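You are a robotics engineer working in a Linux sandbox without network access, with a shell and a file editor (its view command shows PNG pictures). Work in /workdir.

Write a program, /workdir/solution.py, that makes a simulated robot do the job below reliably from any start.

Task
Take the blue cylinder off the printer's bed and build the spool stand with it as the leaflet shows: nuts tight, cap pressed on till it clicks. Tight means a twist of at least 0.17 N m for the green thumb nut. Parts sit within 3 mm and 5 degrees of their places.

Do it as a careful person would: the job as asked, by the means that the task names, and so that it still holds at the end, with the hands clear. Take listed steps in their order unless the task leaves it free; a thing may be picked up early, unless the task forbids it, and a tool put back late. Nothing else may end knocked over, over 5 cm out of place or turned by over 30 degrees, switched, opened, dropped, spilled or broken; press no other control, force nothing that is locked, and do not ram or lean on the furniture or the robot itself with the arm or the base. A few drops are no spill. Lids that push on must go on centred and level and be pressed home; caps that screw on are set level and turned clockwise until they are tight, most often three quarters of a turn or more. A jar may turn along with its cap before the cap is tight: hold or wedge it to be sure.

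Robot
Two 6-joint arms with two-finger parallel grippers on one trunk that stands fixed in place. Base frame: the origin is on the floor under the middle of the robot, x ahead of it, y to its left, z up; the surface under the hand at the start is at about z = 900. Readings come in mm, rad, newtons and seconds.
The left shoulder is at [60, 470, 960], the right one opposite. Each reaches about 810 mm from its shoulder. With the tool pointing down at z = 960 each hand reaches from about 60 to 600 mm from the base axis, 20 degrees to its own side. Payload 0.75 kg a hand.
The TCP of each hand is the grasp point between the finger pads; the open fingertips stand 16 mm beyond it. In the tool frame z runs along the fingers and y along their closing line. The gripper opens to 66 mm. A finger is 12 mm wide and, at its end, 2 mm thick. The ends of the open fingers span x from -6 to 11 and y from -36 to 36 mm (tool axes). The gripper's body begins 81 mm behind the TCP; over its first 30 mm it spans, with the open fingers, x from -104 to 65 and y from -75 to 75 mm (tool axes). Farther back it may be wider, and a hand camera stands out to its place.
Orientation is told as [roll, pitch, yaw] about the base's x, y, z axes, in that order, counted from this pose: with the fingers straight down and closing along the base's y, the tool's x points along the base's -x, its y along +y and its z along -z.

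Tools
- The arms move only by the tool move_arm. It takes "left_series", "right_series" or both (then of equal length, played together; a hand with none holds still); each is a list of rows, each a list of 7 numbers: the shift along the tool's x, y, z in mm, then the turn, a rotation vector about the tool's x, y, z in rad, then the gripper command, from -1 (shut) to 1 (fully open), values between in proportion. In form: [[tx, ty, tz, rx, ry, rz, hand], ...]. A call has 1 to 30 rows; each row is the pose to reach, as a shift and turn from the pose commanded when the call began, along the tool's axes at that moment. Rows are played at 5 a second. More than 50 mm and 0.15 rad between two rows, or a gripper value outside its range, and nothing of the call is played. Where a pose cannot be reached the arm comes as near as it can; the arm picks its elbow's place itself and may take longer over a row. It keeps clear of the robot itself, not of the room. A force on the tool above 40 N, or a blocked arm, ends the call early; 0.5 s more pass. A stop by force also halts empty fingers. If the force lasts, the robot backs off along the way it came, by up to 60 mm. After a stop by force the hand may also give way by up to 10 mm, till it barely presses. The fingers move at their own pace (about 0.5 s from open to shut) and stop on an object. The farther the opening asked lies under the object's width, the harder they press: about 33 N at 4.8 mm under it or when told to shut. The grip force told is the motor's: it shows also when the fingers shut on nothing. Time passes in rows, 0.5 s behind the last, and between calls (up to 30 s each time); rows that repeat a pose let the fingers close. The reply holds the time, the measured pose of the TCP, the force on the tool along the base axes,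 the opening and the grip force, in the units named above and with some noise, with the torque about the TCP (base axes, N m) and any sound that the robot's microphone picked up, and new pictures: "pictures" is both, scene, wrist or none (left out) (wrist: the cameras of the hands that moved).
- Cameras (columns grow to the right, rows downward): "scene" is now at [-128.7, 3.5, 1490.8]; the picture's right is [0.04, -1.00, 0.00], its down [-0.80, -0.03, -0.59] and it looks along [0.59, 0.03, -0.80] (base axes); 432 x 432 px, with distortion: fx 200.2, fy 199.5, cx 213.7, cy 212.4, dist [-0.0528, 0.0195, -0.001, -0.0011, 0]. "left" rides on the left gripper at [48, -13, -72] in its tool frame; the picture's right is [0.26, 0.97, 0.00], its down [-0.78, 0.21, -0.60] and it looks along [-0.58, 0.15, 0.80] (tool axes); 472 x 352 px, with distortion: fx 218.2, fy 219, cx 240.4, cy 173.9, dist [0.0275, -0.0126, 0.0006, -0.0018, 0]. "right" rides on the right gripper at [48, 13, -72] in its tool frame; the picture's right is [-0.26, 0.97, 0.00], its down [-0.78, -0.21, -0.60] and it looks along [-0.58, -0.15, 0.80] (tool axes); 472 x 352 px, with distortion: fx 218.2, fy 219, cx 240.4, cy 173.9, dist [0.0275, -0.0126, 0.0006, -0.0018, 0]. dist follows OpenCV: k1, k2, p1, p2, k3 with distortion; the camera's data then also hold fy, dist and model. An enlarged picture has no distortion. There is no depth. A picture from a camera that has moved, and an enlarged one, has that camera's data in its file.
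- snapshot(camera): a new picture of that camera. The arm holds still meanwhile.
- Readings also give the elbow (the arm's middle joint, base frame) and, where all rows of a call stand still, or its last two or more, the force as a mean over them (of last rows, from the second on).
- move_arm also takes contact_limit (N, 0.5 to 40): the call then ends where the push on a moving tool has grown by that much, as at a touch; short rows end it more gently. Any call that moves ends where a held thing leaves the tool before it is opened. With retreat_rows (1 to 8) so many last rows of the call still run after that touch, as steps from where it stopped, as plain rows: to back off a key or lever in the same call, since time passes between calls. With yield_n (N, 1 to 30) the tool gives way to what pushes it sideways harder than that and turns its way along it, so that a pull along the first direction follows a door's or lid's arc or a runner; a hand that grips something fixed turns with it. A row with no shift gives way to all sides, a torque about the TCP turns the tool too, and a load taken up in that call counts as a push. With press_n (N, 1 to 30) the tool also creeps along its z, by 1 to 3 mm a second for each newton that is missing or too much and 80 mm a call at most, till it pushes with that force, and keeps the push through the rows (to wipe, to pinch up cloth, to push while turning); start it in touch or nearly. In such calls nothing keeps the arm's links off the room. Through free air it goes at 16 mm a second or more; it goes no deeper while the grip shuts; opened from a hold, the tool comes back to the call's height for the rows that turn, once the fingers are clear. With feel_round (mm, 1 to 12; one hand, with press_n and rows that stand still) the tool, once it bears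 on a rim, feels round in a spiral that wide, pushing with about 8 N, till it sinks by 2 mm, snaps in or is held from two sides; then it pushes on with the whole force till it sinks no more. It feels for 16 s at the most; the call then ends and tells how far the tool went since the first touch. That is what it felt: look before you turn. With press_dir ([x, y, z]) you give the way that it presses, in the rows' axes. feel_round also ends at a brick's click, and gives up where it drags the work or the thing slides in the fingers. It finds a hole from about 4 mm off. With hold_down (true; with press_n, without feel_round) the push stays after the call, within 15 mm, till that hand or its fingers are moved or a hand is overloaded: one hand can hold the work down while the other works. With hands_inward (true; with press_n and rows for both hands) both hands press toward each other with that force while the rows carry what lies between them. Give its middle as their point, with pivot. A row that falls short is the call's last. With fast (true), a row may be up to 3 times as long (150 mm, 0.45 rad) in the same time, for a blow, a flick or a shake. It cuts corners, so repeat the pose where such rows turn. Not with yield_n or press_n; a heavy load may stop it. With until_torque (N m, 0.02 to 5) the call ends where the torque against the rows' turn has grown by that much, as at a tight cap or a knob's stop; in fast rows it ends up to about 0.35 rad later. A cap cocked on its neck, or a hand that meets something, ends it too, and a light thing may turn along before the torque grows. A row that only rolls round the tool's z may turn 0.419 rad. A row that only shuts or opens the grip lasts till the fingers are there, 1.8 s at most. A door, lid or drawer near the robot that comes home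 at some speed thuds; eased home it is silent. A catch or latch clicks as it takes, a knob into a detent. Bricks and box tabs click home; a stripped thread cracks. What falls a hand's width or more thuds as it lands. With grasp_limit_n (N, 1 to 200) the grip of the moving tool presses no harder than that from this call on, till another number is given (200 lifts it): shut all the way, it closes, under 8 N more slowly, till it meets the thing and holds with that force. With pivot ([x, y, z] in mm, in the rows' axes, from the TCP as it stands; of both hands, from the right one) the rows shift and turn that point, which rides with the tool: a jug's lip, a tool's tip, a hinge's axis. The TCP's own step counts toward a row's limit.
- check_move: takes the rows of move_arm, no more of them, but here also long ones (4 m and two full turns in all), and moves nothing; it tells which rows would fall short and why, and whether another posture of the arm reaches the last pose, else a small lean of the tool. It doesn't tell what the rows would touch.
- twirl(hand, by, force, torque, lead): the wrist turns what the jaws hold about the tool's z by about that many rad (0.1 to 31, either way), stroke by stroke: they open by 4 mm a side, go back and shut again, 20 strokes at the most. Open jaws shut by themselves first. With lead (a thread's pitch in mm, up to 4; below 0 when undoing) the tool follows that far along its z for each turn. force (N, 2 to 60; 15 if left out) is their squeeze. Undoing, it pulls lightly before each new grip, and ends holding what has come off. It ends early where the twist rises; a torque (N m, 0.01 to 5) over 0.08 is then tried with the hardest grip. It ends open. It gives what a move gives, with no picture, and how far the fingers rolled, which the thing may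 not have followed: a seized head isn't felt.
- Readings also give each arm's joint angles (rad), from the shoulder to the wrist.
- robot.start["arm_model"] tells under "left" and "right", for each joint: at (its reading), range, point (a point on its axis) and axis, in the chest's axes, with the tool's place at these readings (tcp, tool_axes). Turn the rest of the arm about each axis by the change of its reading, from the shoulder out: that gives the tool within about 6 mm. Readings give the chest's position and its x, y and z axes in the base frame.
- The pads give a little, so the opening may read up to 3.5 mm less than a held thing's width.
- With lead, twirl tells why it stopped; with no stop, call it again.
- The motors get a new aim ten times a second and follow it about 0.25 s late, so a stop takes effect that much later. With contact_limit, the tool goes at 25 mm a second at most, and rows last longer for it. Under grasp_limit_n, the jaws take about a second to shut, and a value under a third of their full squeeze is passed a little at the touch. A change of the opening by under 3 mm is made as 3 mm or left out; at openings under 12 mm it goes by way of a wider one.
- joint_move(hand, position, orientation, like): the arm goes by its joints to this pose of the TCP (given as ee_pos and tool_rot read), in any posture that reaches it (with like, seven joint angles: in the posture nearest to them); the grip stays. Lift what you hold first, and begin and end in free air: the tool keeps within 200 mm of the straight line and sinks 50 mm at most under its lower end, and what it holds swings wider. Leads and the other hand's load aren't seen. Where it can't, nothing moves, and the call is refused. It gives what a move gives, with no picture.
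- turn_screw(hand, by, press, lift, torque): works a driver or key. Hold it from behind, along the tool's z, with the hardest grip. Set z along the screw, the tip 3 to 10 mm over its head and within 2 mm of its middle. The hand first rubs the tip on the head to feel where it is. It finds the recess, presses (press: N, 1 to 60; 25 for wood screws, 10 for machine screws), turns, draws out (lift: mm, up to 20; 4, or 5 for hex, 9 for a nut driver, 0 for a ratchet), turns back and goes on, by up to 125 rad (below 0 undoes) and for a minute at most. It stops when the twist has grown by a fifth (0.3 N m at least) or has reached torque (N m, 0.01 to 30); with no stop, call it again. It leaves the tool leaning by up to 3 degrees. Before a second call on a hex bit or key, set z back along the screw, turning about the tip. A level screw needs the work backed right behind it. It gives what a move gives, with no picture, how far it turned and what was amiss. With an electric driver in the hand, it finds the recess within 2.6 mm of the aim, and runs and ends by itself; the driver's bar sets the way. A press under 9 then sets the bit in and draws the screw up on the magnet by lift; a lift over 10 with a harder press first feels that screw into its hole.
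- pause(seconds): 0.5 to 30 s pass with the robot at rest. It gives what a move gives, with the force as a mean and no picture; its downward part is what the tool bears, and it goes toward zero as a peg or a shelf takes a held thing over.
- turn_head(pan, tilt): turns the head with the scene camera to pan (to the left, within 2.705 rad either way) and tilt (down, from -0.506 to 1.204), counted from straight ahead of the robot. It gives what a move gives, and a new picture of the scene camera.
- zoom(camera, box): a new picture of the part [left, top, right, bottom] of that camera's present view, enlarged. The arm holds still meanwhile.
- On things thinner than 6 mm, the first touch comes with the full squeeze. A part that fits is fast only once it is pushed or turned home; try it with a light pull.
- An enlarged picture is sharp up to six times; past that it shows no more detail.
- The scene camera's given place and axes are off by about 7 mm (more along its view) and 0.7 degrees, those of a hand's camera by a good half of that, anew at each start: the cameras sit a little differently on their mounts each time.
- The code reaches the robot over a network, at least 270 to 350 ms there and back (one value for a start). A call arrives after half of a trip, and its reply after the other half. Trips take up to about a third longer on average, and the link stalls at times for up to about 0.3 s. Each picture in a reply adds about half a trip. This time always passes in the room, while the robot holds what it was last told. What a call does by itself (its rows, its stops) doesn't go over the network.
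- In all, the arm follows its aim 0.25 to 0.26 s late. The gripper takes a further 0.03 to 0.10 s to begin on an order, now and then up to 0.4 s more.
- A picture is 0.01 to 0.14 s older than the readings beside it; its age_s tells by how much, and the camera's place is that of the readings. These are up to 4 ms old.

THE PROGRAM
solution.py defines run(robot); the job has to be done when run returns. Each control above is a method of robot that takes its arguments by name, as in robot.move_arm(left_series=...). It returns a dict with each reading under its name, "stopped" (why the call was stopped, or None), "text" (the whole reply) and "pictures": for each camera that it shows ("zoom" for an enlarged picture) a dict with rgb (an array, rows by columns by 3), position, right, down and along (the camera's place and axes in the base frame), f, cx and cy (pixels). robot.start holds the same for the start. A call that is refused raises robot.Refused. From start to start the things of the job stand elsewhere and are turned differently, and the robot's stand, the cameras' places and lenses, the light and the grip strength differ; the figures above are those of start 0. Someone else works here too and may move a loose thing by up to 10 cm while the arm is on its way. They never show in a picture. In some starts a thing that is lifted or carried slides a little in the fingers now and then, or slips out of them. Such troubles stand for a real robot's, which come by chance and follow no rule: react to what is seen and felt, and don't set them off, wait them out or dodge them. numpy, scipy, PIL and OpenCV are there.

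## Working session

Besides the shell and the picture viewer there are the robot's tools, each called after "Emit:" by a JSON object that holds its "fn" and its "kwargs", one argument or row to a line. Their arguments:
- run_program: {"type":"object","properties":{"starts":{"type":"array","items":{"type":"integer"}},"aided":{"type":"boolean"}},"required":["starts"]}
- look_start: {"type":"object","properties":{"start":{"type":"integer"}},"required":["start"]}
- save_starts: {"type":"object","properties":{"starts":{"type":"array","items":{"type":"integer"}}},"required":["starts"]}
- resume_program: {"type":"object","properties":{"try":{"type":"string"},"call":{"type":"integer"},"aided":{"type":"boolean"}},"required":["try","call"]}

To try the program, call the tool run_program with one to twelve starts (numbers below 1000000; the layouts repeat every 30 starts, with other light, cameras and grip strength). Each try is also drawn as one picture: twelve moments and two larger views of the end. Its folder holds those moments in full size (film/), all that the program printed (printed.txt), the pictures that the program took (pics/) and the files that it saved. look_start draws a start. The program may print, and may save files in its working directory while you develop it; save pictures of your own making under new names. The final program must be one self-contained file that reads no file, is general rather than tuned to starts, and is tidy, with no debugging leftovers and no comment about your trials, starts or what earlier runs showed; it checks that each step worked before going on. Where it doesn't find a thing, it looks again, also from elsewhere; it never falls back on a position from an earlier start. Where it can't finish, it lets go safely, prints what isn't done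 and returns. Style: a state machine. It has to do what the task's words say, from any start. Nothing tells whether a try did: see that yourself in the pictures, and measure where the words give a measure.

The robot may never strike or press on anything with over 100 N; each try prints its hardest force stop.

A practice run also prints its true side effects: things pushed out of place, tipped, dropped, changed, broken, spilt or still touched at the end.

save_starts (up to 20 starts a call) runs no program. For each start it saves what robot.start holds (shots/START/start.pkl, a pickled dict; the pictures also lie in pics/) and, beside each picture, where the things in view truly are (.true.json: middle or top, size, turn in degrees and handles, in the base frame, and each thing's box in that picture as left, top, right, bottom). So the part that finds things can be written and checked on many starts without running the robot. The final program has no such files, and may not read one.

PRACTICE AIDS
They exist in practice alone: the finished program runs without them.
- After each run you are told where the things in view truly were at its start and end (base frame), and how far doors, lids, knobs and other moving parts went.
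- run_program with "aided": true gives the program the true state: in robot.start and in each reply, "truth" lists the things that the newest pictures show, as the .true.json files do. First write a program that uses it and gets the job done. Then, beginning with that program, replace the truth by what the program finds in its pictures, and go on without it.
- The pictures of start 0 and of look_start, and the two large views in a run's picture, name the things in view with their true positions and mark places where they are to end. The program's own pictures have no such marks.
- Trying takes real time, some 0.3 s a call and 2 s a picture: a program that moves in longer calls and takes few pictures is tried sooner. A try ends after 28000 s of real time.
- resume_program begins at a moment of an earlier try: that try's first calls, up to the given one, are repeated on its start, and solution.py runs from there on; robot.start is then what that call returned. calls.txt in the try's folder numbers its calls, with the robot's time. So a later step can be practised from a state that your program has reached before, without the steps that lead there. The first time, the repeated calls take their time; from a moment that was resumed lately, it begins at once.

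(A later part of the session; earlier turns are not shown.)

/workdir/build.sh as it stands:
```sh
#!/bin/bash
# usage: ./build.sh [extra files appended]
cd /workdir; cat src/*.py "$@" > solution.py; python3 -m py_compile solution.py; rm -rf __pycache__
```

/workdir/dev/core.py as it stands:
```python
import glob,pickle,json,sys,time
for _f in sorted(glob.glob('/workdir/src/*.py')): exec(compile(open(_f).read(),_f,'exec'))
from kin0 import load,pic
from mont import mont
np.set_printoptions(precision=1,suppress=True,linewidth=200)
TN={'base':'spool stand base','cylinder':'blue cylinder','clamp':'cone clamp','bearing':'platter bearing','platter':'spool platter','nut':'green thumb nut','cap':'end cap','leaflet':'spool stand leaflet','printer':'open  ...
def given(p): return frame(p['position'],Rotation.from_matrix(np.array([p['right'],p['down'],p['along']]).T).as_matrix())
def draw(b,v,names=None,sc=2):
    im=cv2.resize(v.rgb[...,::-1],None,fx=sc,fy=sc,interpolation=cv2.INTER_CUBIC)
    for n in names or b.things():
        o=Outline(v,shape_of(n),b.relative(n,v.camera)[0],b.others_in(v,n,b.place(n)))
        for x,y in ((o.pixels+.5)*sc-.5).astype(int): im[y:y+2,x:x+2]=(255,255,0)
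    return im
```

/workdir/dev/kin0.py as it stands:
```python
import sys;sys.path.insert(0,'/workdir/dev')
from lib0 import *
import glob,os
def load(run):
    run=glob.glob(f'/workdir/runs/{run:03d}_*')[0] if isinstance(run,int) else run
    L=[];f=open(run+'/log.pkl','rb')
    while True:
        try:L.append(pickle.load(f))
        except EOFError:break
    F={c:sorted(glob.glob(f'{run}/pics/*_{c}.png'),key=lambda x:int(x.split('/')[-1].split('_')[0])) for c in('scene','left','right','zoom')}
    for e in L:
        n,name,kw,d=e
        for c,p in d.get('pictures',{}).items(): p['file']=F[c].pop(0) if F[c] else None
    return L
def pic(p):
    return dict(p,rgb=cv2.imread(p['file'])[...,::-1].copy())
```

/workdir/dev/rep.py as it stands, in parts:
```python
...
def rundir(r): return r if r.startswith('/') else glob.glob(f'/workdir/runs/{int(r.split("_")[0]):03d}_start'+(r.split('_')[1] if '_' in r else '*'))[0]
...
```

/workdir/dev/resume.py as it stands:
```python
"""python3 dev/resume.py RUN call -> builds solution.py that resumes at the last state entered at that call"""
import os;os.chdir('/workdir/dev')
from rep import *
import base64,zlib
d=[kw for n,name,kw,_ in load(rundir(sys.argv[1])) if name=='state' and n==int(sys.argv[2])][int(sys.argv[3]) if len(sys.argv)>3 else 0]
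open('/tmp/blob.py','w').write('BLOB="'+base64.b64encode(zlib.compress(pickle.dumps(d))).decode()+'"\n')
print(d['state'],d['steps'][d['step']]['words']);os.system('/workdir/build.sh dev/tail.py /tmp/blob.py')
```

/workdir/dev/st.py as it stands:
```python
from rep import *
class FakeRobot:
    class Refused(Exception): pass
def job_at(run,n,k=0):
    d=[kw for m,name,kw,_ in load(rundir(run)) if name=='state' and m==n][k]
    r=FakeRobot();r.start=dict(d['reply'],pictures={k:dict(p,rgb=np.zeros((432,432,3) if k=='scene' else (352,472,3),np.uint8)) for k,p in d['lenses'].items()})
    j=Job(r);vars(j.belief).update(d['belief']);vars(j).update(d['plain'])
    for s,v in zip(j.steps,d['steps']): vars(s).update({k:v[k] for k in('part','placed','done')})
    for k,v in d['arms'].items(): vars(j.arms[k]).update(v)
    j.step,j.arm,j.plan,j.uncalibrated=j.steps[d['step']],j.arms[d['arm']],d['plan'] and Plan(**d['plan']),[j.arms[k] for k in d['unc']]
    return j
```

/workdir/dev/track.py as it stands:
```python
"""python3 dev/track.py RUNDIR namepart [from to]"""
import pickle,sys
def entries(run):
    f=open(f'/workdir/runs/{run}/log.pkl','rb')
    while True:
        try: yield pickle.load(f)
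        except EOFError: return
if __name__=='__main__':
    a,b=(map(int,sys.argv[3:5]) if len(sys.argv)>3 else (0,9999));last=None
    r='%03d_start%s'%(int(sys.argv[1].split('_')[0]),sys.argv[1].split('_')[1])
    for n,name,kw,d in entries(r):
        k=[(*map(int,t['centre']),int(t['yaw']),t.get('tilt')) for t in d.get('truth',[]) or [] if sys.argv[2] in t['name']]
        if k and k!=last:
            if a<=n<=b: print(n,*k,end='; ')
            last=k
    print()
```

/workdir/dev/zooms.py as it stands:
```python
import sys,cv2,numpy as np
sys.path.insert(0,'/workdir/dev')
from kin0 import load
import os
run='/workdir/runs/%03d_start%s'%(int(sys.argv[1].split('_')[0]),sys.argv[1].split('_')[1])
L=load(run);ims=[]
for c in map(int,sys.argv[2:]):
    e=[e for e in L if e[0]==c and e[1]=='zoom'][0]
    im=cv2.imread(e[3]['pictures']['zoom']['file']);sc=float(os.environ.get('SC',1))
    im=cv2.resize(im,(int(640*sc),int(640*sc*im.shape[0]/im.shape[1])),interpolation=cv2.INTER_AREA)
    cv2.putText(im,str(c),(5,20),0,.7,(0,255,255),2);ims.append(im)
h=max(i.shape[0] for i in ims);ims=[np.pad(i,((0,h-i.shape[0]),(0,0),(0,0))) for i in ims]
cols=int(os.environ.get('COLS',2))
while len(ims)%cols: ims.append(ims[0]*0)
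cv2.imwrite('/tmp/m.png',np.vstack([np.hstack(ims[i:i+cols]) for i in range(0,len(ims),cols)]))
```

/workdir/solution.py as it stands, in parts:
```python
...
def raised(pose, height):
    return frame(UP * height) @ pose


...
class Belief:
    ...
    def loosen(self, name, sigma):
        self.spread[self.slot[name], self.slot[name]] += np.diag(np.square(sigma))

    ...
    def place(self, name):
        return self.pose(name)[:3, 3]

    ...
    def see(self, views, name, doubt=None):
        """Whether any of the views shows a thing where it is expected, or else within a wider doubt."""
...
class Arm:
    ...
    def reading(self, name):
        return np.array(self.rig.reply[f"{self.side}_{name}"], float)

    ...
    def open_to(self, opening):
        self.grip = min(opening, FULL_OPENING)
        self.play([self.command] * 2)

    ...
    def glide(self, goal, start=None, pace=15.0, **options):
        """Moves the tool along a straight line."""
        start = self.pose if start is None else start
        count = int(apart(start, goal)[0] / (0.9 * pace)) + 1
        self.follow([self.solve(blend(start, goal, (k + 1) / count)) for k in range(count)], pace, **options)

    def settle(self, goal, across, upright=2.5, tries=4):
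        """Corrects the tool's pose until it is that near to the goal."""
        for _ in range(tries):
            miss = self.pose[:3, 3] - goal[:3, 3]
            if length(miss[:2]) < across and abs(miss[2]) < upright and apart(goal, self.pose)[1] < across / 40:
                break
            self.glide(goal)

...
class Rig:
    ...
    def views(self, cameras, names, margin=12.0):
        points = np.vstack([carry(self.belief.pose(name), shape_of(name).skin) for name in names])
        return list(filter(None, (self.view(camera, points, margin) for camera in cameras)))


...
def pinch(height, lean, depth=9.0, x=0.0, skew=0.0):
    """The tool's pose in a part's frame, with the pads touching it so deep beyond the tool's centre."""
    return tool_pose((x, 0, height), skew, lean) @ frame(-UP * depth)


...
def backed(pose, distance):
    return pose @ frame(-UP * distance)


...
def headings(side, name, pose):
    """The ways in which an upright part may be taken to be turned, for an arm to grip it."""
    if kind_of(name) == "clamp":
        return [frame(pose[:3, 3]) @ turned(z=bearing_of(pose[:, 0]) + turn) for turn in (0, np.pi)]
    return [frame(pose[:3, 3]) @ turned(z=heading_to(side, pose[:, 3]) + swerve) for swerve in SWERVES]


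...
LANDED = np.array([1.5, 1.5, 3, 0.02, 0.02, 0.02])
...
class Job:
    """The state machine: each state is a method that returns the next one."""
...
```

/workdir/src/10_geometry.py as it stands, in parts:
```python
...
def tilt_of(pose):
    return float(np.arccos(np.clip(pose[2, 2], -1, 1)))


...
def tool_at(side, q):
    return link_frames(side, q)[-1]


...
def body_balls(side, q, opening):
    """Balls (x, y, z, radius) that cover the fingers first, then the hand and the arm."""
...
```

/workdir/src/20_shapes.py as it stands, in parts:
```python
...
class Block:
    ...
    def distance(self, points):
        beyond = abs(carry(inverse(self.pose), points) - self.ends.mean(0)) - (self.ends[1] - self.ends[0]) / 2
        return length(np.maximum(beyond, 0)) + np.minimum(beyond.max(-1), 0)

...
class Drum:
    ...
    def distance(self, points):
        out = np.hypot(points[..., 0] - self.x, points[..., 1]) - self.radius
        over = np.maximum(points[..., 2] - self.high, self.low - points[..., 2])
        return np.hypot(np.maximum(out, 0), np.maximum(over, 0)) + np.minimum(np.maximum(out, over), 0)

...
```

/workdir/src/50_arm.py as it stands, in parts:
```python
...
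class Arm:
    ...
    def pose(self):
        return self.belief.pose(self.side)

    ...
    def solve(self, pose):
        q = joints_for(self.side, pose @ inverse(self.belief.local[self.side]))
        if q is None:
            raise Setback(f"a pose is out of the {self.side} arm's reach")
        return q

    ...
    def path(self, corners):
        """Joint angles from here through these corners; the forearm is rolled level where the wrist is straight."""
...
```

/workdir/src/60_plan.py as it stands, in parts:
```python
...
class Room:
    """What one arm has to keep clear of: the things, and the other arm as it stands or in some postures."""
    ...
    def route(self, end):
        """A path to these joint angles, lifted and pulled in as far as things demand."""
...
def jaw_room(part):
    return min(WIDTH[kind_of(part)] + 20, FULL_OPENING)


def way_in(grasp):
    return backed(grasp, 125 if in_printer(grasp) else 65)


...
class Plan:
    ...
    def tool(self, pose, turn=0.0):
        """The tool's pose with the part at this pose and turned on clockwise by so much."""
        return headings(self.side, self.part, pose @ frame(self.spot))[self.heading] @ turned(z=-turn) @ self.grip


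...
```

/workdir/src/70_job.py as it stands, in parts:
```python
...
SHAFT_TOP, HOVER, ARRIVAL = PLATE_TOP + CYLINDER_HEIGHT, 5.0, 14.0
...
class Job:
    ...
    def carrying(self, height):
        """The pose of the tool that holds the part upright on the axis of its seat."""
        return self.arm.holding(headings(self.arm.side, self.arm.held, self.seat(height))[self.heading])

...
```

```bash
cd /workdir && python3 dev/zooms.py 20_2 57 58 && cp /tmp/m.png /tmp/a.png && python3 dev/zooms.py 20_11 35 40 && cp /tmp/m.png /tmp/b.png && python3 -c "
import cv2,numpy as np
cv2.imwrite('/tmp/m.png',np.vstack([cv2.imread('/tmp/a.png'),cv2.imread('/tmp/b.png')]))"; python3 dev/track.py 20_11 "print bed"; for r in 19_0 19_3 19_12 19_21 19_1 19_7 20_{4,5,6,8,9,10,13,14,15,16}; do echo -n "$r "; d=runs/0${r/_/_start}; grep -A2 -m1 " grip r 0" $d/trace.txt | tail -2 | cut -c20-125 | tr '\n' ' '; echo; done
```

```text
19_0 [ 758.1 -264.6 1105.8] miss[ 0.4 -0.6 -4. ] dq[ 0  3  4  4 -2 -2] F[ 1  0 -6] Tz-0.02 o28.8 [ 596.5 -312.4 1091.8] miss[-0.1 -1.3 -2.6] dq[-3  1  4 -2  0  2] F[11  2 -3] Tz0.06 o28.8 
19_3 [ 769.9 -363.6 1089.7] miss[ 1.3 -0.7 -4.1] dq[  0   7  -4  18   4 -18] F[-2 -2 -8] Tz-0.09 o29.0 [ 601.2 -362.9 1076.2] miss[-0.6  0.5  2.1] dq[ 0 -7  0  0  9 -1] F[10  3 -2] Tz0.09 o29.0 
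19_12 [ 689.6 -287.4 1091.3] miss[-0.1  0.3 -1.2] dq[ 0  0  0 -4  5  2] F[-1  1 -6] Tz-0.01 o29.8 [ 526.3 -334.4 1094.2] miss[ 0.6  1.1 -2.3] dq[  5   5  -1  11   1 -11] F[ 9  2 -2] Tz0.03 o29.8 
19_21 [ 817.  -308.7 1090.3] miss[ 0.7  0.1 -5.2] dq[ 0  4  1 -3  5  3] F[-2  0 -7] Tz-0.04 o29.0 [ 652.  -343.6 1077. ] miss[ 0.6  1.4 -1.1] dq[  0   1  -3 -10   8   7] F[14  4 -4] Tz-0.05 o29.0 
19_1 [ 771.2 -212.3 1091.4] miss[-1.  -0.1  0.3] dq[ 0 -6  9 -3 -1  5] F[ 8  4 -5] Tz-0.16 o29.6 [ 606.  -245.8 1077.8] miss[ 0.4 -2.4  7. ] dq[-5 -7 -3 -6 -7  1] F[11  5  1] Tz0.06 o29.6 
19_7 [ 824.3 -324.1 1091.6] miss[-0.2  0.2 -0.6] dq[ 0 -2  3 -1  2  2] F[ 4  1 -6] Tz0.02 o29.2 [ 658.8 -356.1 1077.7] miss[-0.  -1.1  7.2] dq[ 0 -6 -5  7 -6 -7] F[10  3  0] Tz-0.03 o29.2 
20_4 [ 722.8 -244.6 1105.7] miss[ 0.2  0.4 -2.8] dq[ 0  2  1 -4  6  5] F[ 0  1 -8] Tz-0.02 o29.2 [ 563.4 -299.5 1091.9] miss[ 0.5  0.1 -3.1] dq[ 0  6  1  0 -1  1] F[10  4 -3] Tz0.05 o29.2 
20_5 [ 759.5 -291.8 1105.6] miss[-0.2  0.4 -2. ] dq[ 0  0  3 -4  3  1] F[-3 -1 -8] Tz-0.01 o29.7 [ 596.1 -334.  1092.9] miss[ 1.1  0.1 -1.8] dq[ 0  6 -2  1 -3 -2] F[12  3 -3] Tz0.02 o29.7 
20_6 [ 716.8 -397.3 1090.7] miss[ 0.9 -0.1 -4.4] dq[ 1  6 -1  7  3 -5] F[ 0 -1 -5] Tz0.02 o29.4 [ 547.9 -416.4 1094.4] miss[ 0.4 -1.5 -1.9] dq[-3  2  0  2  4  1] F[11  1 -3] Tz-0.01 o29.4 
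20_8 [ 690.3 -282.9 1106. ] miss[ 1.1 -0.2 -3.6] dq[ 0  5 -3  3 10 -2] F[ 1  0 -7] Tz-0.08 o29.3 [ 527.4 -331.2 1108.3] miss[ 1.2  1.1 -3.4] dq[ 1  8 -1 -1  0  1] F[10  4 -2] Tz0.03 o29.3 
20_9 [ 692.6 -357.  1106. ] miss[ 0.2  0.5 -3.6] dq[ 0  4  2 -2  0  0] F[ 0  0 -8] Tz-0.04 o29.4 [ 526.5 -386.6 1092.7] miss[ 0.1  0.4 -2.2] dq[-1  2  1 -7  3  0] F[10  3 -2] Tz-0.03 o29.4 
20_10 [ 767.7 -299.5 1103.8] miss[ 1.3 -0.  -2.7] dq[ 0  6 -6  8  4 -9] F[ 0  0 -7] Tz-0.08 o29.1 [ 599.7 -314.7 1090.3] miss[-0.2  0.6 -0.6] dq[ 3  2  0  6 -5 -2] F[ 9  3 -5] Tz-0.04 o29.1 
20_13 [ 730.  -282.5 1092.6] miss[-1.   0.3 -0.4] dq[ 1 -4  4  6  5 -6] F[-1  0 -7] Tz-0.02 o29.6 [ 566.4 -328.8 1095.9] miss[ 0.4  0.6 -3.5] dq[  5   5   1  21   4 -15] F[11  2 -2] Tz0.04 o29.6 
20_14 [ 746.  -334.4 1103.6] miss[ 0.6 -0.3 -3. ] dq[-1  4  0  0  2 -3] F[ 2  1 -7] Tz-0.01 o28.7 [ 580.5 -366.5 1090.2] miss[ 0.5  0.1 -1.4] dq[-2  3 -1 -6  0  5] F[11  3 -4] Tz-0.02 o28.7 
20_15 [ 789.8 -302.5 1090.8] miss[ 0.9  0.4 -3.9] dq[-1  4 -2  7 12 -8] F[-2  0 -6] Tz-0.11 o29.4 [ 621.6 -314.9 1077.9] miss[-0.5 -0.1  6.6] dq[ -2  -9  -2 -10   1   1] F[11  3  0] Tz0.12 o29.4 
20_16 [ 741.9 -486.8 1104.2] miss[ 0.7  0.  -5.2] dq[ 0  5  1 -5  7  5] F[ 0  0 -7] Tz0.0 o28.3 [ 572. -483. 1108.] miss[ 1.  -1.9 -1.7] dq[-2  4 -3  8  4 -5] F[11 -1 -1] Tz0.04 o28.3 Traceback (most recent call last):
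  File "/workdir/dev/track.py", line 12, in <module>
    k=[(*map(int,t['centre']),int(t['yaw']),t.get('tilt')) for t in d.get('truth',[]) or [] if sys.argv[2] in t['name']]
                                  ~^^^^^^^
KeyError: 'yaw'
```

View /tmp/m.png

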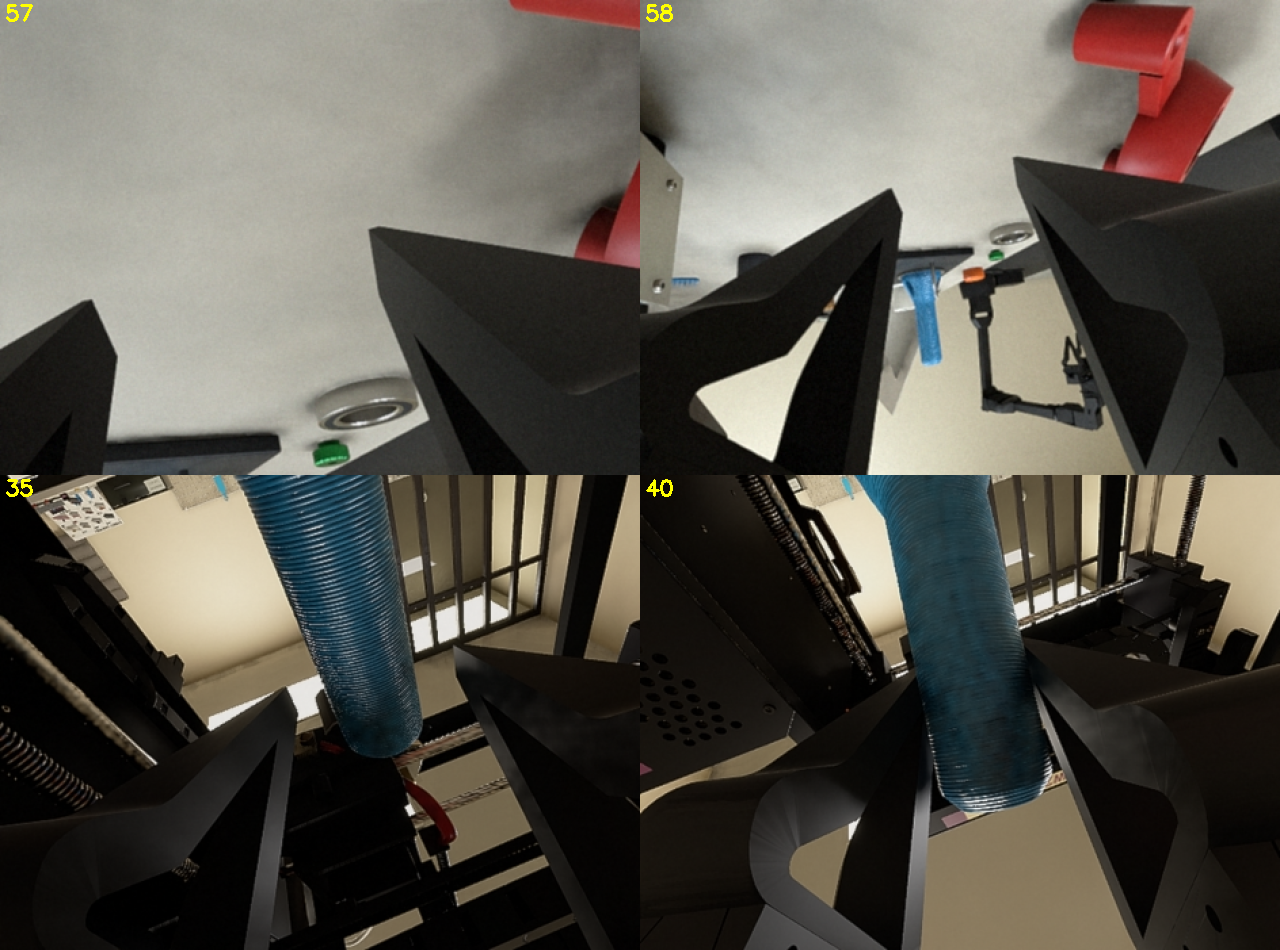

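```bash
cd /workdir/dev && python3 - <<'E'
from st import *
for run,n in (('20_2',54),('20_16',52)):
    j=job_at(run,n,-1);arm=j.arm
    planned=j.plan.tool(j.belief.pose('clamp'));arm.grip=jaw_room('clamp')
    room=Room(j.rig,arm.side);path=room.route(arm.solve(way_in(planned)))
    print(run,len(path))
    for q in path[::3]:
        b=body_balls(arm.side,q,40)
        print('  ',(q*100).round(),tool_at(arm.side,q)[:3,3],round((j.belief.distance('clamp',b[:,:3])-b[:,3]).min()))
    for m,name,kw,d in load(rundir(run)):
        if name=='move_arm' and n<m<=n+2: print(m,len(kw['right_series']),d['time_s'],d['right_joint angles'],d['right_ee_pos'],[t['centre'] for t in d['truth'] if 'clamp' in t['name']])
E
cd ..; python3 - <<'E'
import sys;sys.path.insert(0,'dev')
from track import entries
import glob,os,numpy as np
for d in sorted(glob.glob('runs/019_*')+glob.glob('runs/020_*')):
    r=os.path.basename(d);pos={};out=[];state=None
    for n,name,kw,e in entries(r):
        if name=='state': state=(kw['state'],kw['step'])
        for t in e.get('truth',[]) or []:
            if t['name'] in('spool stand base','blue cylinder','cone clamp','platter bearing','spool platter','end cap'):
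                c=np.array(t['centre']);p=pos.get(t['name'])
                if p is not None and abs(c[2]-p[2])<4 and np.linalg.norm(c-p)>8 and (c[2]<935 or c[0]>680): out.append((n,state,t['name'],(c-p).astype(int).tolist(),t['tilt']))
                pos[t['name']]=c
    print(r,out)
E
```

```text
20_2 32
   [ 84.  -2. 234.   0. -69.  -1.] [ 374.1 -117.4 1042.4] 129
   [ 84. -21. 234.   0. -50.  -1.] [ 358.4 -135.  1093.5] 164
   [ 79. -31. 229.   2. -25. -11.] [ 367.3 -157.8 1116.8] 173
   [ 65. -23. 211.   0.  10. -35.] [ 425.9 -192.4 1094.4] 150
   [ 50. -14. 193.  16.  45. -77.] [ 461.7 -233.1 1077. ] 136
   [  36.   -6.  176.   23.   80. -109.] [ 479.6 -278.7 1067.8] 128
   [  21.    3.  158.   30.  115. -142.] [ 481.7 -324.9 1069. ] 105
   [   7.   11.  141.   37.  150. -174.] [ 471.2 -371.6 1081.5] 112
   [  -8.   20.  123.   43.  185. -207.] [ 450.3 -420.3 1104.3] 138
   [ -18.   32.  112.   48.  204. -228.] [ 448.4 -456.3 1097.7] 140
   [ -18.   52.  112.   48.  193. -228.] [ 488.8 -459.2 1010.8] 69
55 30 113.1 [-0.175, 0.45, 0.0, 1.122, 0.476, 1.922, -2.257] [483.7, -457.3, 1037.2] [[440.0, -380.0, 925.0]]
56 3 114.7 [-0.175, 0.586, 0.0, 1.121, 0.478, 1.834, -2.257] [506.5, -459.0, 974.1] [[392.0, -448.0, 925.0]]
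20_16 36
   [ 79. -14. 266.  -1. -99.  -1.] [ 336.1 -190.7 1029.6] 165
   [ 71. -33. 266.  -1. -80.  -1.] [ 345.  -222.1 1064.8] 171
   [ 64. -51. 266.  -1. -61.  -1.] [ 345.7 -257.  1096.5] 189
   [ 56. -70. 266.  -1. -42.  -1.] [ 338.2 -293.6 1123.7] 204
   [ 43. -56. 242.  -8.  -6. -16.] [ 399.4 -314.2 1114.5] 178
   [ 29. -41. 219.   4.  29. -52.] [ 445.9 -351.6 1103.2] 161
   [ 15. -27. 195.  23.  65. -93.] [ 471.4 -378.5 1095.9] 140
   [   2.  -12.  172.   30.  101. -123.] [ 483.9 -411.9 1093.9] 124
   [ -12.    2.  148.   38.  137. -154.] [ 483.7 -447.3 1099.4] 128
   [ -25.   17.  125.   46.  172. -185.] [ 471.5 -487.1 1112.1] 144
   [ -39.   31.  101.   53.  208. -216.] [ 446.8 -533.4 1130.2] 172
   [ -39.   51.  101.   53.  195. -216.] [ 494.2 -547.  1043.5] 98
53 30 114.1 [-0.37, 0.26, 0.0, 1.094, 0.586, 1.948, -2.04] [459.7, -514.8, 1132.1] [[481.0, -451.0, 925.0]]
54 7 116.4 [-0.412, 0.648, 0.0, 1.018, 0.613, 1.864, -2.145] [520.8, -551.5, 985.4] [[418.0, -476.0, 924.0]]
019_start0 []
019_start1 [(56, ('take', 1), 'cone clamp', [27, 70, 0], 0)]
019_start12 []
019_start21 []
019_start3 []
019_start7 []
020_start10 []
020_start11 []
020_start13 []
020_start14 [(303, ('take', 5), 'spool platter', [54, 36, 0], 0)]
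020_start15 []
020_start16 [(54, ('take', 1), 'cone clamp', [-63, -25, -1], 46)]
020_start2 [(56, ('take', 1), 'cone clamp', [-48, -68, 0], 46)]
020_start4 []
020_start5 []
020_start6 []
020_start8 []
020_start9 []
```

```bash
cd /workdir/dev && python3 - <<'E'
from st import *
L=load(rundir('20_6'))
for m,name,kw,d in L:
    if name=='move_arm' and 59<=m<=64: print(m,len(kw['right_series']),d['time_s'],d['right_ee_pos'],d['right_tool_rot'],d['right_opening'],d['right_gripper_force'],[(t['centre'],t['tilt']) for t in d['truth'] if 'clamp' in t['name']])
j=job_at('20_6',61,-1);arm=j.arm
j.heading=0
for h in (0,1):
    j.heading=h
    try:
        path=Room(j.rig,arm.side,load=arm.held).route(arm.solve(j.carrying(j.step.top+ARRIVAL)))
        for q in path[:9]:
            p=tool_at(arm.side,q)@j.belief.local['clamp'];print(h,tool_at(arm.side,q)[:3,3],p[:3,3],round(np.degrees(tilt_of(p))))
    except Setback as e: print(e)
E
cd ..; awk '$1>=160 && $1<=195' runs/020_start6/trace.txt | grep -E "nut|STATE|gap" | cut -c1-120; awk '$1>=309 && $1<=316' runs/020_start15/trace.txt | grep -v "STATE \(rec\|cho\)" | head -14| cut -c1-150
```

```text
59 2 119.1 [481.9, -407.2, 930.3] [0.044, -0.668, 0.353] 17.9 28.9 [([533.0, -364.0, 925.0], 0)]
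60 5 121.0 [481.6, -406.2, 965.5] [0.045, -0.668, 0.356] 17.9 29.5 [([533.0, -364.0, 960.0], 0)]
62 23 125.1 [376.7, -330.2, 1080.3] [0.084, -0.742, 0.665] 0.0 21.2 [([435.0, -330.0, 925.0], 0)]
63 2 126.5 [376.4, -331.1, 1079.2] [0.084, -0.735, 0.658] 9.9 0.0 [([435.0, -330.0, 925.0], 0)]
64 6 128.6 [353.7, -352.0, 1116.3] [0.079, -0.731, 0.663] 9.9 0.0 [([435.0, -330.0, 925.0], 0)]
a pose is out of the right arm's reach
1 [ 466.9 -390.5  984. ] [ 517.5 -351.4  956.5] 1
1 [ 452.1 -377.  1003.7] [ 500.8 -335.1  976.9] 1
1 [ 435.6 -364.6 1022.6] [ 482.3 -320.   996.5] 2
1 [ 417.6 -353.4 1040.6] [ 462.  -306.2 1015.1] 2
1 [ 398.1 -343.5 1057.5] [ 440.1 -293.9 1032.6] 3
1 [ 377.4 -335.  1073.4] [ 416.9 -283.1 1048.9] 3
1 [ 355.5 -327.9 1088. ] [ 392.3 -273.9 1064. ] 4
1 [ 332.6 -322.3 1101.5] [ 366.7 -266.4 1077.8] 4
1 [ 309.  -318.3 1113.6] [ 340.2 -260.6 1090.2] 4
 168  368.6   see l nut b ok q0.63 s0.92 c22 e[-0.1 -1.6 -1. ] tilt0/0
 168  368.6   gap 0.54 7.3 [(931.0, -80.0), (955.0, 149.0)]
 168  368.6 STATE tighten first nut tight  real801
 171  373.7   see l nut b ok q0.62 s0.92 c22 e[-0.2 -1.9 -1. ] tilt0/0
 171  373.7   gap 0.54 7.4 [(931.0, -80.0), (955.0, 149.0)]
 174  379.4   see l nut b NO q0.54 s0.91 c20 e[-0.2 -1.7  0.1] tilt0/0
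 174  379.4   see l nut b NO q0.51 s0.91 c20 e[-0.2 -1.7  0.1] tilt0/0
 174  379.4 SETBACK the nut cannot be made out
 174  379.4 STATE recover first nut tight  real840
 182  401.9 STATE choose first nut tight  real875
 182  401.9 STATE check first nut tight  real875
 183  401.9   see s nut b ok q0.82 s0.82 c34 e[-0.  -1.6 -0.2] tilt0/0
 183  401.9   see s nut b ok q0.81 s0.82 c34 e[-1.7 -1.5  1.9] tilt1/0
 183  401.9 STATE steady first nut tight  real877
 188  417.8   see l nut b ok q0.71 s0.92 c24 e[-0.1 -1.6  0.2] tilt1/0
 188  417.8   gap 0.74 -0.7 [(931.0, -80.0), (954.0, 96.0)]
 190  422.4 STATE spin first nut tight left nut b cost9.8 lean0.80 h17 hd12 sw1.80 real914
 191  422.4   see l nut b NO q0.54 s0.91 c22 e[-0.5 -1.8  0.2] tilt1/0
 191  422.4   see l nut b ok q0.60 s0.92 c19 e[ 1.  -2.2 -0. ] tilt2/0
 191  422.4   gap 0.48 -2.1 [(931.0, -80.0), (954.0, 96.0)]
 191  422.4 STATE tighten first nut tight  real916
 194  427.6   see l nut b NO q0.52 s0.91 c19 e[ 0.9 -2.1 -0. ] tilt2/0
 194  427.6   see l nut b NO q0.57 s0.91 c21 e[ 0.9 -2.1 -0. ] tilt2/0
 194  427.6 SETBACK the nut cannot be made out
 194  427.6 STATE recover first nut tight  real931
 309  727.9   see l platter ok q0.80 s0.88 c15 e[ 0.1  1.2 -0. ] tilt0/0
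 310  730.4   go l [447.3 149.6 955.1] miss[0.1 0.1 0.5] dq[ 0 -2  1  0 -1  7] F[  9 -14   0] Tz0.16 o66.0
 311  730.4   see l platter ok q0.78 s0.82 c18 e[ 0.5  0.5 -0. ] tilt0/0
 312  732.4   go l [458.6 161.3 940.6] miss[ 0.1 -0.5 -0.5] dq[ 0  5 -6  0  4  1] F[ 2 -3  4] Tz0.16 o66.0
 313  733.8   grip l 0 -> 47.9 32.8
 314  735.8   go l [459.4 161.  974.3] miss[ 0.1 -1.   0.1] dq[-1  5 -9 -2  5  5] F[ 0  0 -5] Tz-0.2 o47.9
 315  735.8   see l platter ok q0.81 s0.65 c11 e[0.7 0.7 0.5] tilt0/0
 315  735.8 STATE bring platter on the shaft  real1658
 315  735.8 SETBACK the left arm finds no clear way
 315  735.8 STATE bring platter on the shaft  real1660
 315  735.8 SETBACK the left arm finds no clear way
 315  735.8 STATE bring platter on the shaft  real1661
 315  735.8 SETBACK the left arm finds no clear way
 315  735.8 STATE bring platter on the shaft  real1663
```

```bash
cd /workdir && python3 - <<'E'
import sys;sys.path.insert(0,'dev')
from track import entries
import glob,os,numpy as np
for d in sorted(glob.glob('runs/019_*')+glob.glob('runs/020_*')):
    r=os.path.basename(d);out=[];state=None
    for n,name,kw,e in entries(r):
        if name=='state': state=kw['state']
        if name!='move_arm': continue
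        side=[k for k in kw if 'series' in k][0].split('_')[0]
        for t in e.get('truth',[]) or []:
            if t['name']=='end cap' and 1000<t['centre'][2]<1052:
                out.append(f"{state[0]}{int(t['centre'][2])-1000}/{t['tilt']}F{e[side+'_ft_force'][2]:.0f}"+('SNAP' if 'snap' in e['text'] else ''))
    if out: print(r[1:],*out[:13])
E
cd dev; COLS=2 SC=1.3 python3 rep.py 20_6 174:nut_b 194:nut_b
```

```text
19_start0 f48/0F6 f48/0F1 f48/0F-4 p48/0F-9 p48/0F6 p48/1F10 p47/3F14SNAP p47/3F13 p47/3F20 p47/4F34 p46/0F3 r47/0F-6 r46/0F-5
19_start1 f48/0F2 f48/0F-5 f48/0F-6 p48/0F6 p48/0F4 p48/0F2 p48/0F2 p46/0F19SNAP p47/1F10 p47/1F18 p47/2F33 p46/0F-1 r46/0F-1
19_start12 f48/1F8 f48/0F2 f48/0F3 p48/0F3 p48/0F-6 p48/0F4 p46/0F14SNAP p47/1F19 p47/2F27 p47/2F32 p46/0F-2 r46/0F5 r46/0F2
19_start21 f48/0F6 f48/0F3 f48/0F3 p48/0F-8 p48/0F4 p48/0F5 p48/0F10 p46/0F10SNAP p46/0F27 p46/0F32 p46/0F5 r46/0F3 r46/0F4
19_start3 f48/1F4 f48/0F-3 f48/0F2 p48/0F3 p48/0F5 p48/0F8 p48/0F6 p46/0F24SNAP p46/0F29 p47/0F1 r46/0F0 r46/0F-10 r46/0F6
19_start7 f48/1F4 f48/0F-5 f48/0F3 p48/0F-9 p48/0F6 p48/0F9 p47/2F15SNAP p47/2F25 p47/3F24 p47/0F-6 r46/0F-6 r46/0F5 r46/0F3
20_start10 f48/0F3 f48/0F3 f48/0F1 p48/0F2 p48/0F-6 p48/0F4 p48/5F10 p47/9F13 p48/11F15 p48/13F24 p48/16F23 p48/11F2 r48/4F3
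20_start13 f48/1F7 f48/0F-0 f48/0F-4 p48/0F-9 p48/0F5 p48/0F4 p46/0F15SNAP p47/1F12 p47/1F11 p46/0F-8 p46/0F-7 i46/0F4
20_start14 f48/1F8 f48/0F3 f48/0F2 p48/0F-7 p48/0F4 p48/1F7 p47/2F13SNAP p47/2F20 p46/0F-7 p46/0F-5 i46/0F2
20_start4 f48/1F9 f48/0F2SNAP f48/0F-6 p48/0F-8 p48/0F6 p48/0F12 p48/0F21 p48/1F13 p48/0F-9 p48/0F-2 i48/0F4
20_start5 f49/0F5 f48/0F4 f48/0F-7 p48/0F-10 p48/0F6 p48/0F2 p46/1F16SNAP p46/0F20 p47/1F30 p46/0F-10 p46/0F-10 i46/0F2
20_start8 f48/1F6 f48/0F6 f48/0F-7 p48/0F7 p48/0F3 p48/1F10 p47/2F9SNAP p47/2F13 p46/0F-8 p46/0F0 i46/0F2
20_start9 f49/1F2 f48/0F4 f48/0F-7 p48/0F-9 p48/0F5 p48/1F9 p46/2F9SNAP p47/3F20 p46/0F-7 p46/0F-2 i46/0F4
174 nut b False 0.54 0.92 19.4 [384.8 -64.9 946.5]
194 nut b False 0.56 0.93 20.6 [385.8 -65.1 946.5]
```

View /tmp/m.png

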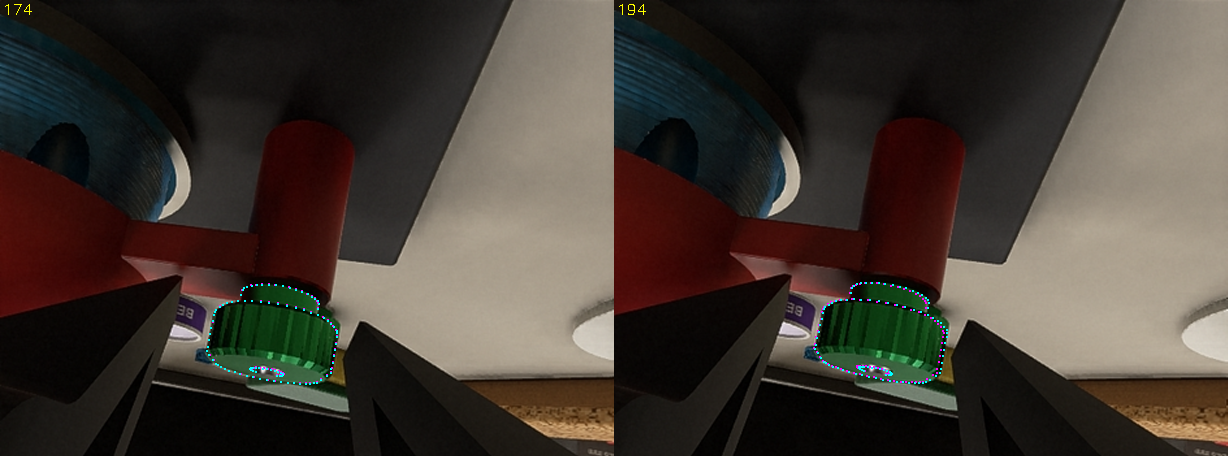

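```bash
cd /workdir && grep "STATE fit cap" runs/020_start4/trace.txt; python3 dev/resume.py 20_4 $(grep "STATE fit cap" runs/020_start4/trace.txt | awk '{print $1}') && cat >> solution.py <<'E'

def capz(): return [(t['centre'],t['tilt']) for t in LOG.truth if t['name']=='end cap']
def _exp(self):
    arm,b=self.arm,self.belief
    def look(tag):
        b.loosen('cap',LANDED);v=self.rig.views([arm.camera],['cap','platter']);b.see(v,'platter');b.see(v,'cap')
        print(tag,'cap-platter',round(b.place('cap')[2]-b.place('platter')[2],2),capz(),'snap' if self.rig.clicked else '');self.rig.clicked=False
    look('after press')
    touch=self.plan.tool(b.pose('cap'))
    arm.glide(raised(touch,6),jaws=0);arm.settle(raised(touch,5),1.2)
    for force in (10,18,24):
        arm.glide(raised(touch,-1),pace=4,push=force);print(force,arm.reading('ft_force'),capz(),self.rig.clicked)
    arm.glide(raised(touch,35));arm.open_to(66);look('after hard press')
    g=headings(arm.side,'cap',b.pose('cap'))[0]@pinch(12,0.4,7)
    arm.glide(backed(g,25));arm.glide(g);arm.settle(g,1.2);arm.open_to(0)
    for force in (0,4,8,12,16,20):
        arm.glide(raised(g,1),pace=4,push=-force);print('pull',force,arm.reading('ft_force'),round(arm.pose[2,3]-g[2,3],1),capz(),[l for l in self.rig.reply['text'].split('\n') if 'heard' in l])
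Job.inspect=_exp
E
```

```text
 328  749.4 STATE fit cap pressed on  real1672
fit cap pressed on
```

```bash
cd /workdir && ls && wc -l src/*.py dev/*.py && cat build.sh
```

```text
build.sh
dev
pics
runs
shots
solution.py
src
start0
   187 src/10_geometry.py
   198 src/20_shapes.py
   220 src/30_vision.py
   172 src/40_belief.py
   220 src/50_arm.py
   192 src/60_plan.py
    91 src/65_scout.py
   485 src/70_job.py
    13 dev/core.py
     8 dev/drift.py
    27 dev/fric.py
    25 dev/fric2.py
    22 dev/fric3.py
    18 dev/gbase.py
    39 dev/gparts.py
    19 dev/kcal.py
    34 dev/kcal2.py
    16 dev/kin0.py
    31 dev/knurl.py
    12 dev/layouts.py
    86 dev/lib0.py
    23 dev/lint.py
    24 dev/meas.py
    22 dev/meas2.py
    13 dev/mont.py
    26 dev/nutyaw.py
    11 dev/reach.py
    27 dev/rep.py
    26 dev/resid.py
     7 dev/resume.py
    11 dev/st.py
    96 dev/tail.py
    25 dev/tplan.py
    16 dev/track.py
    16 dev/tsurvey.py
   151 dev/vis0.py
    15 dev/zooms.py
  2624 total
#!/bin/bash
# usage: ./build.sh [extra files appended]
cd /workdir; cat src/*.py "$@" > solution.py; python3 -m py_compile solution.py; rm -rf __pycache__
```

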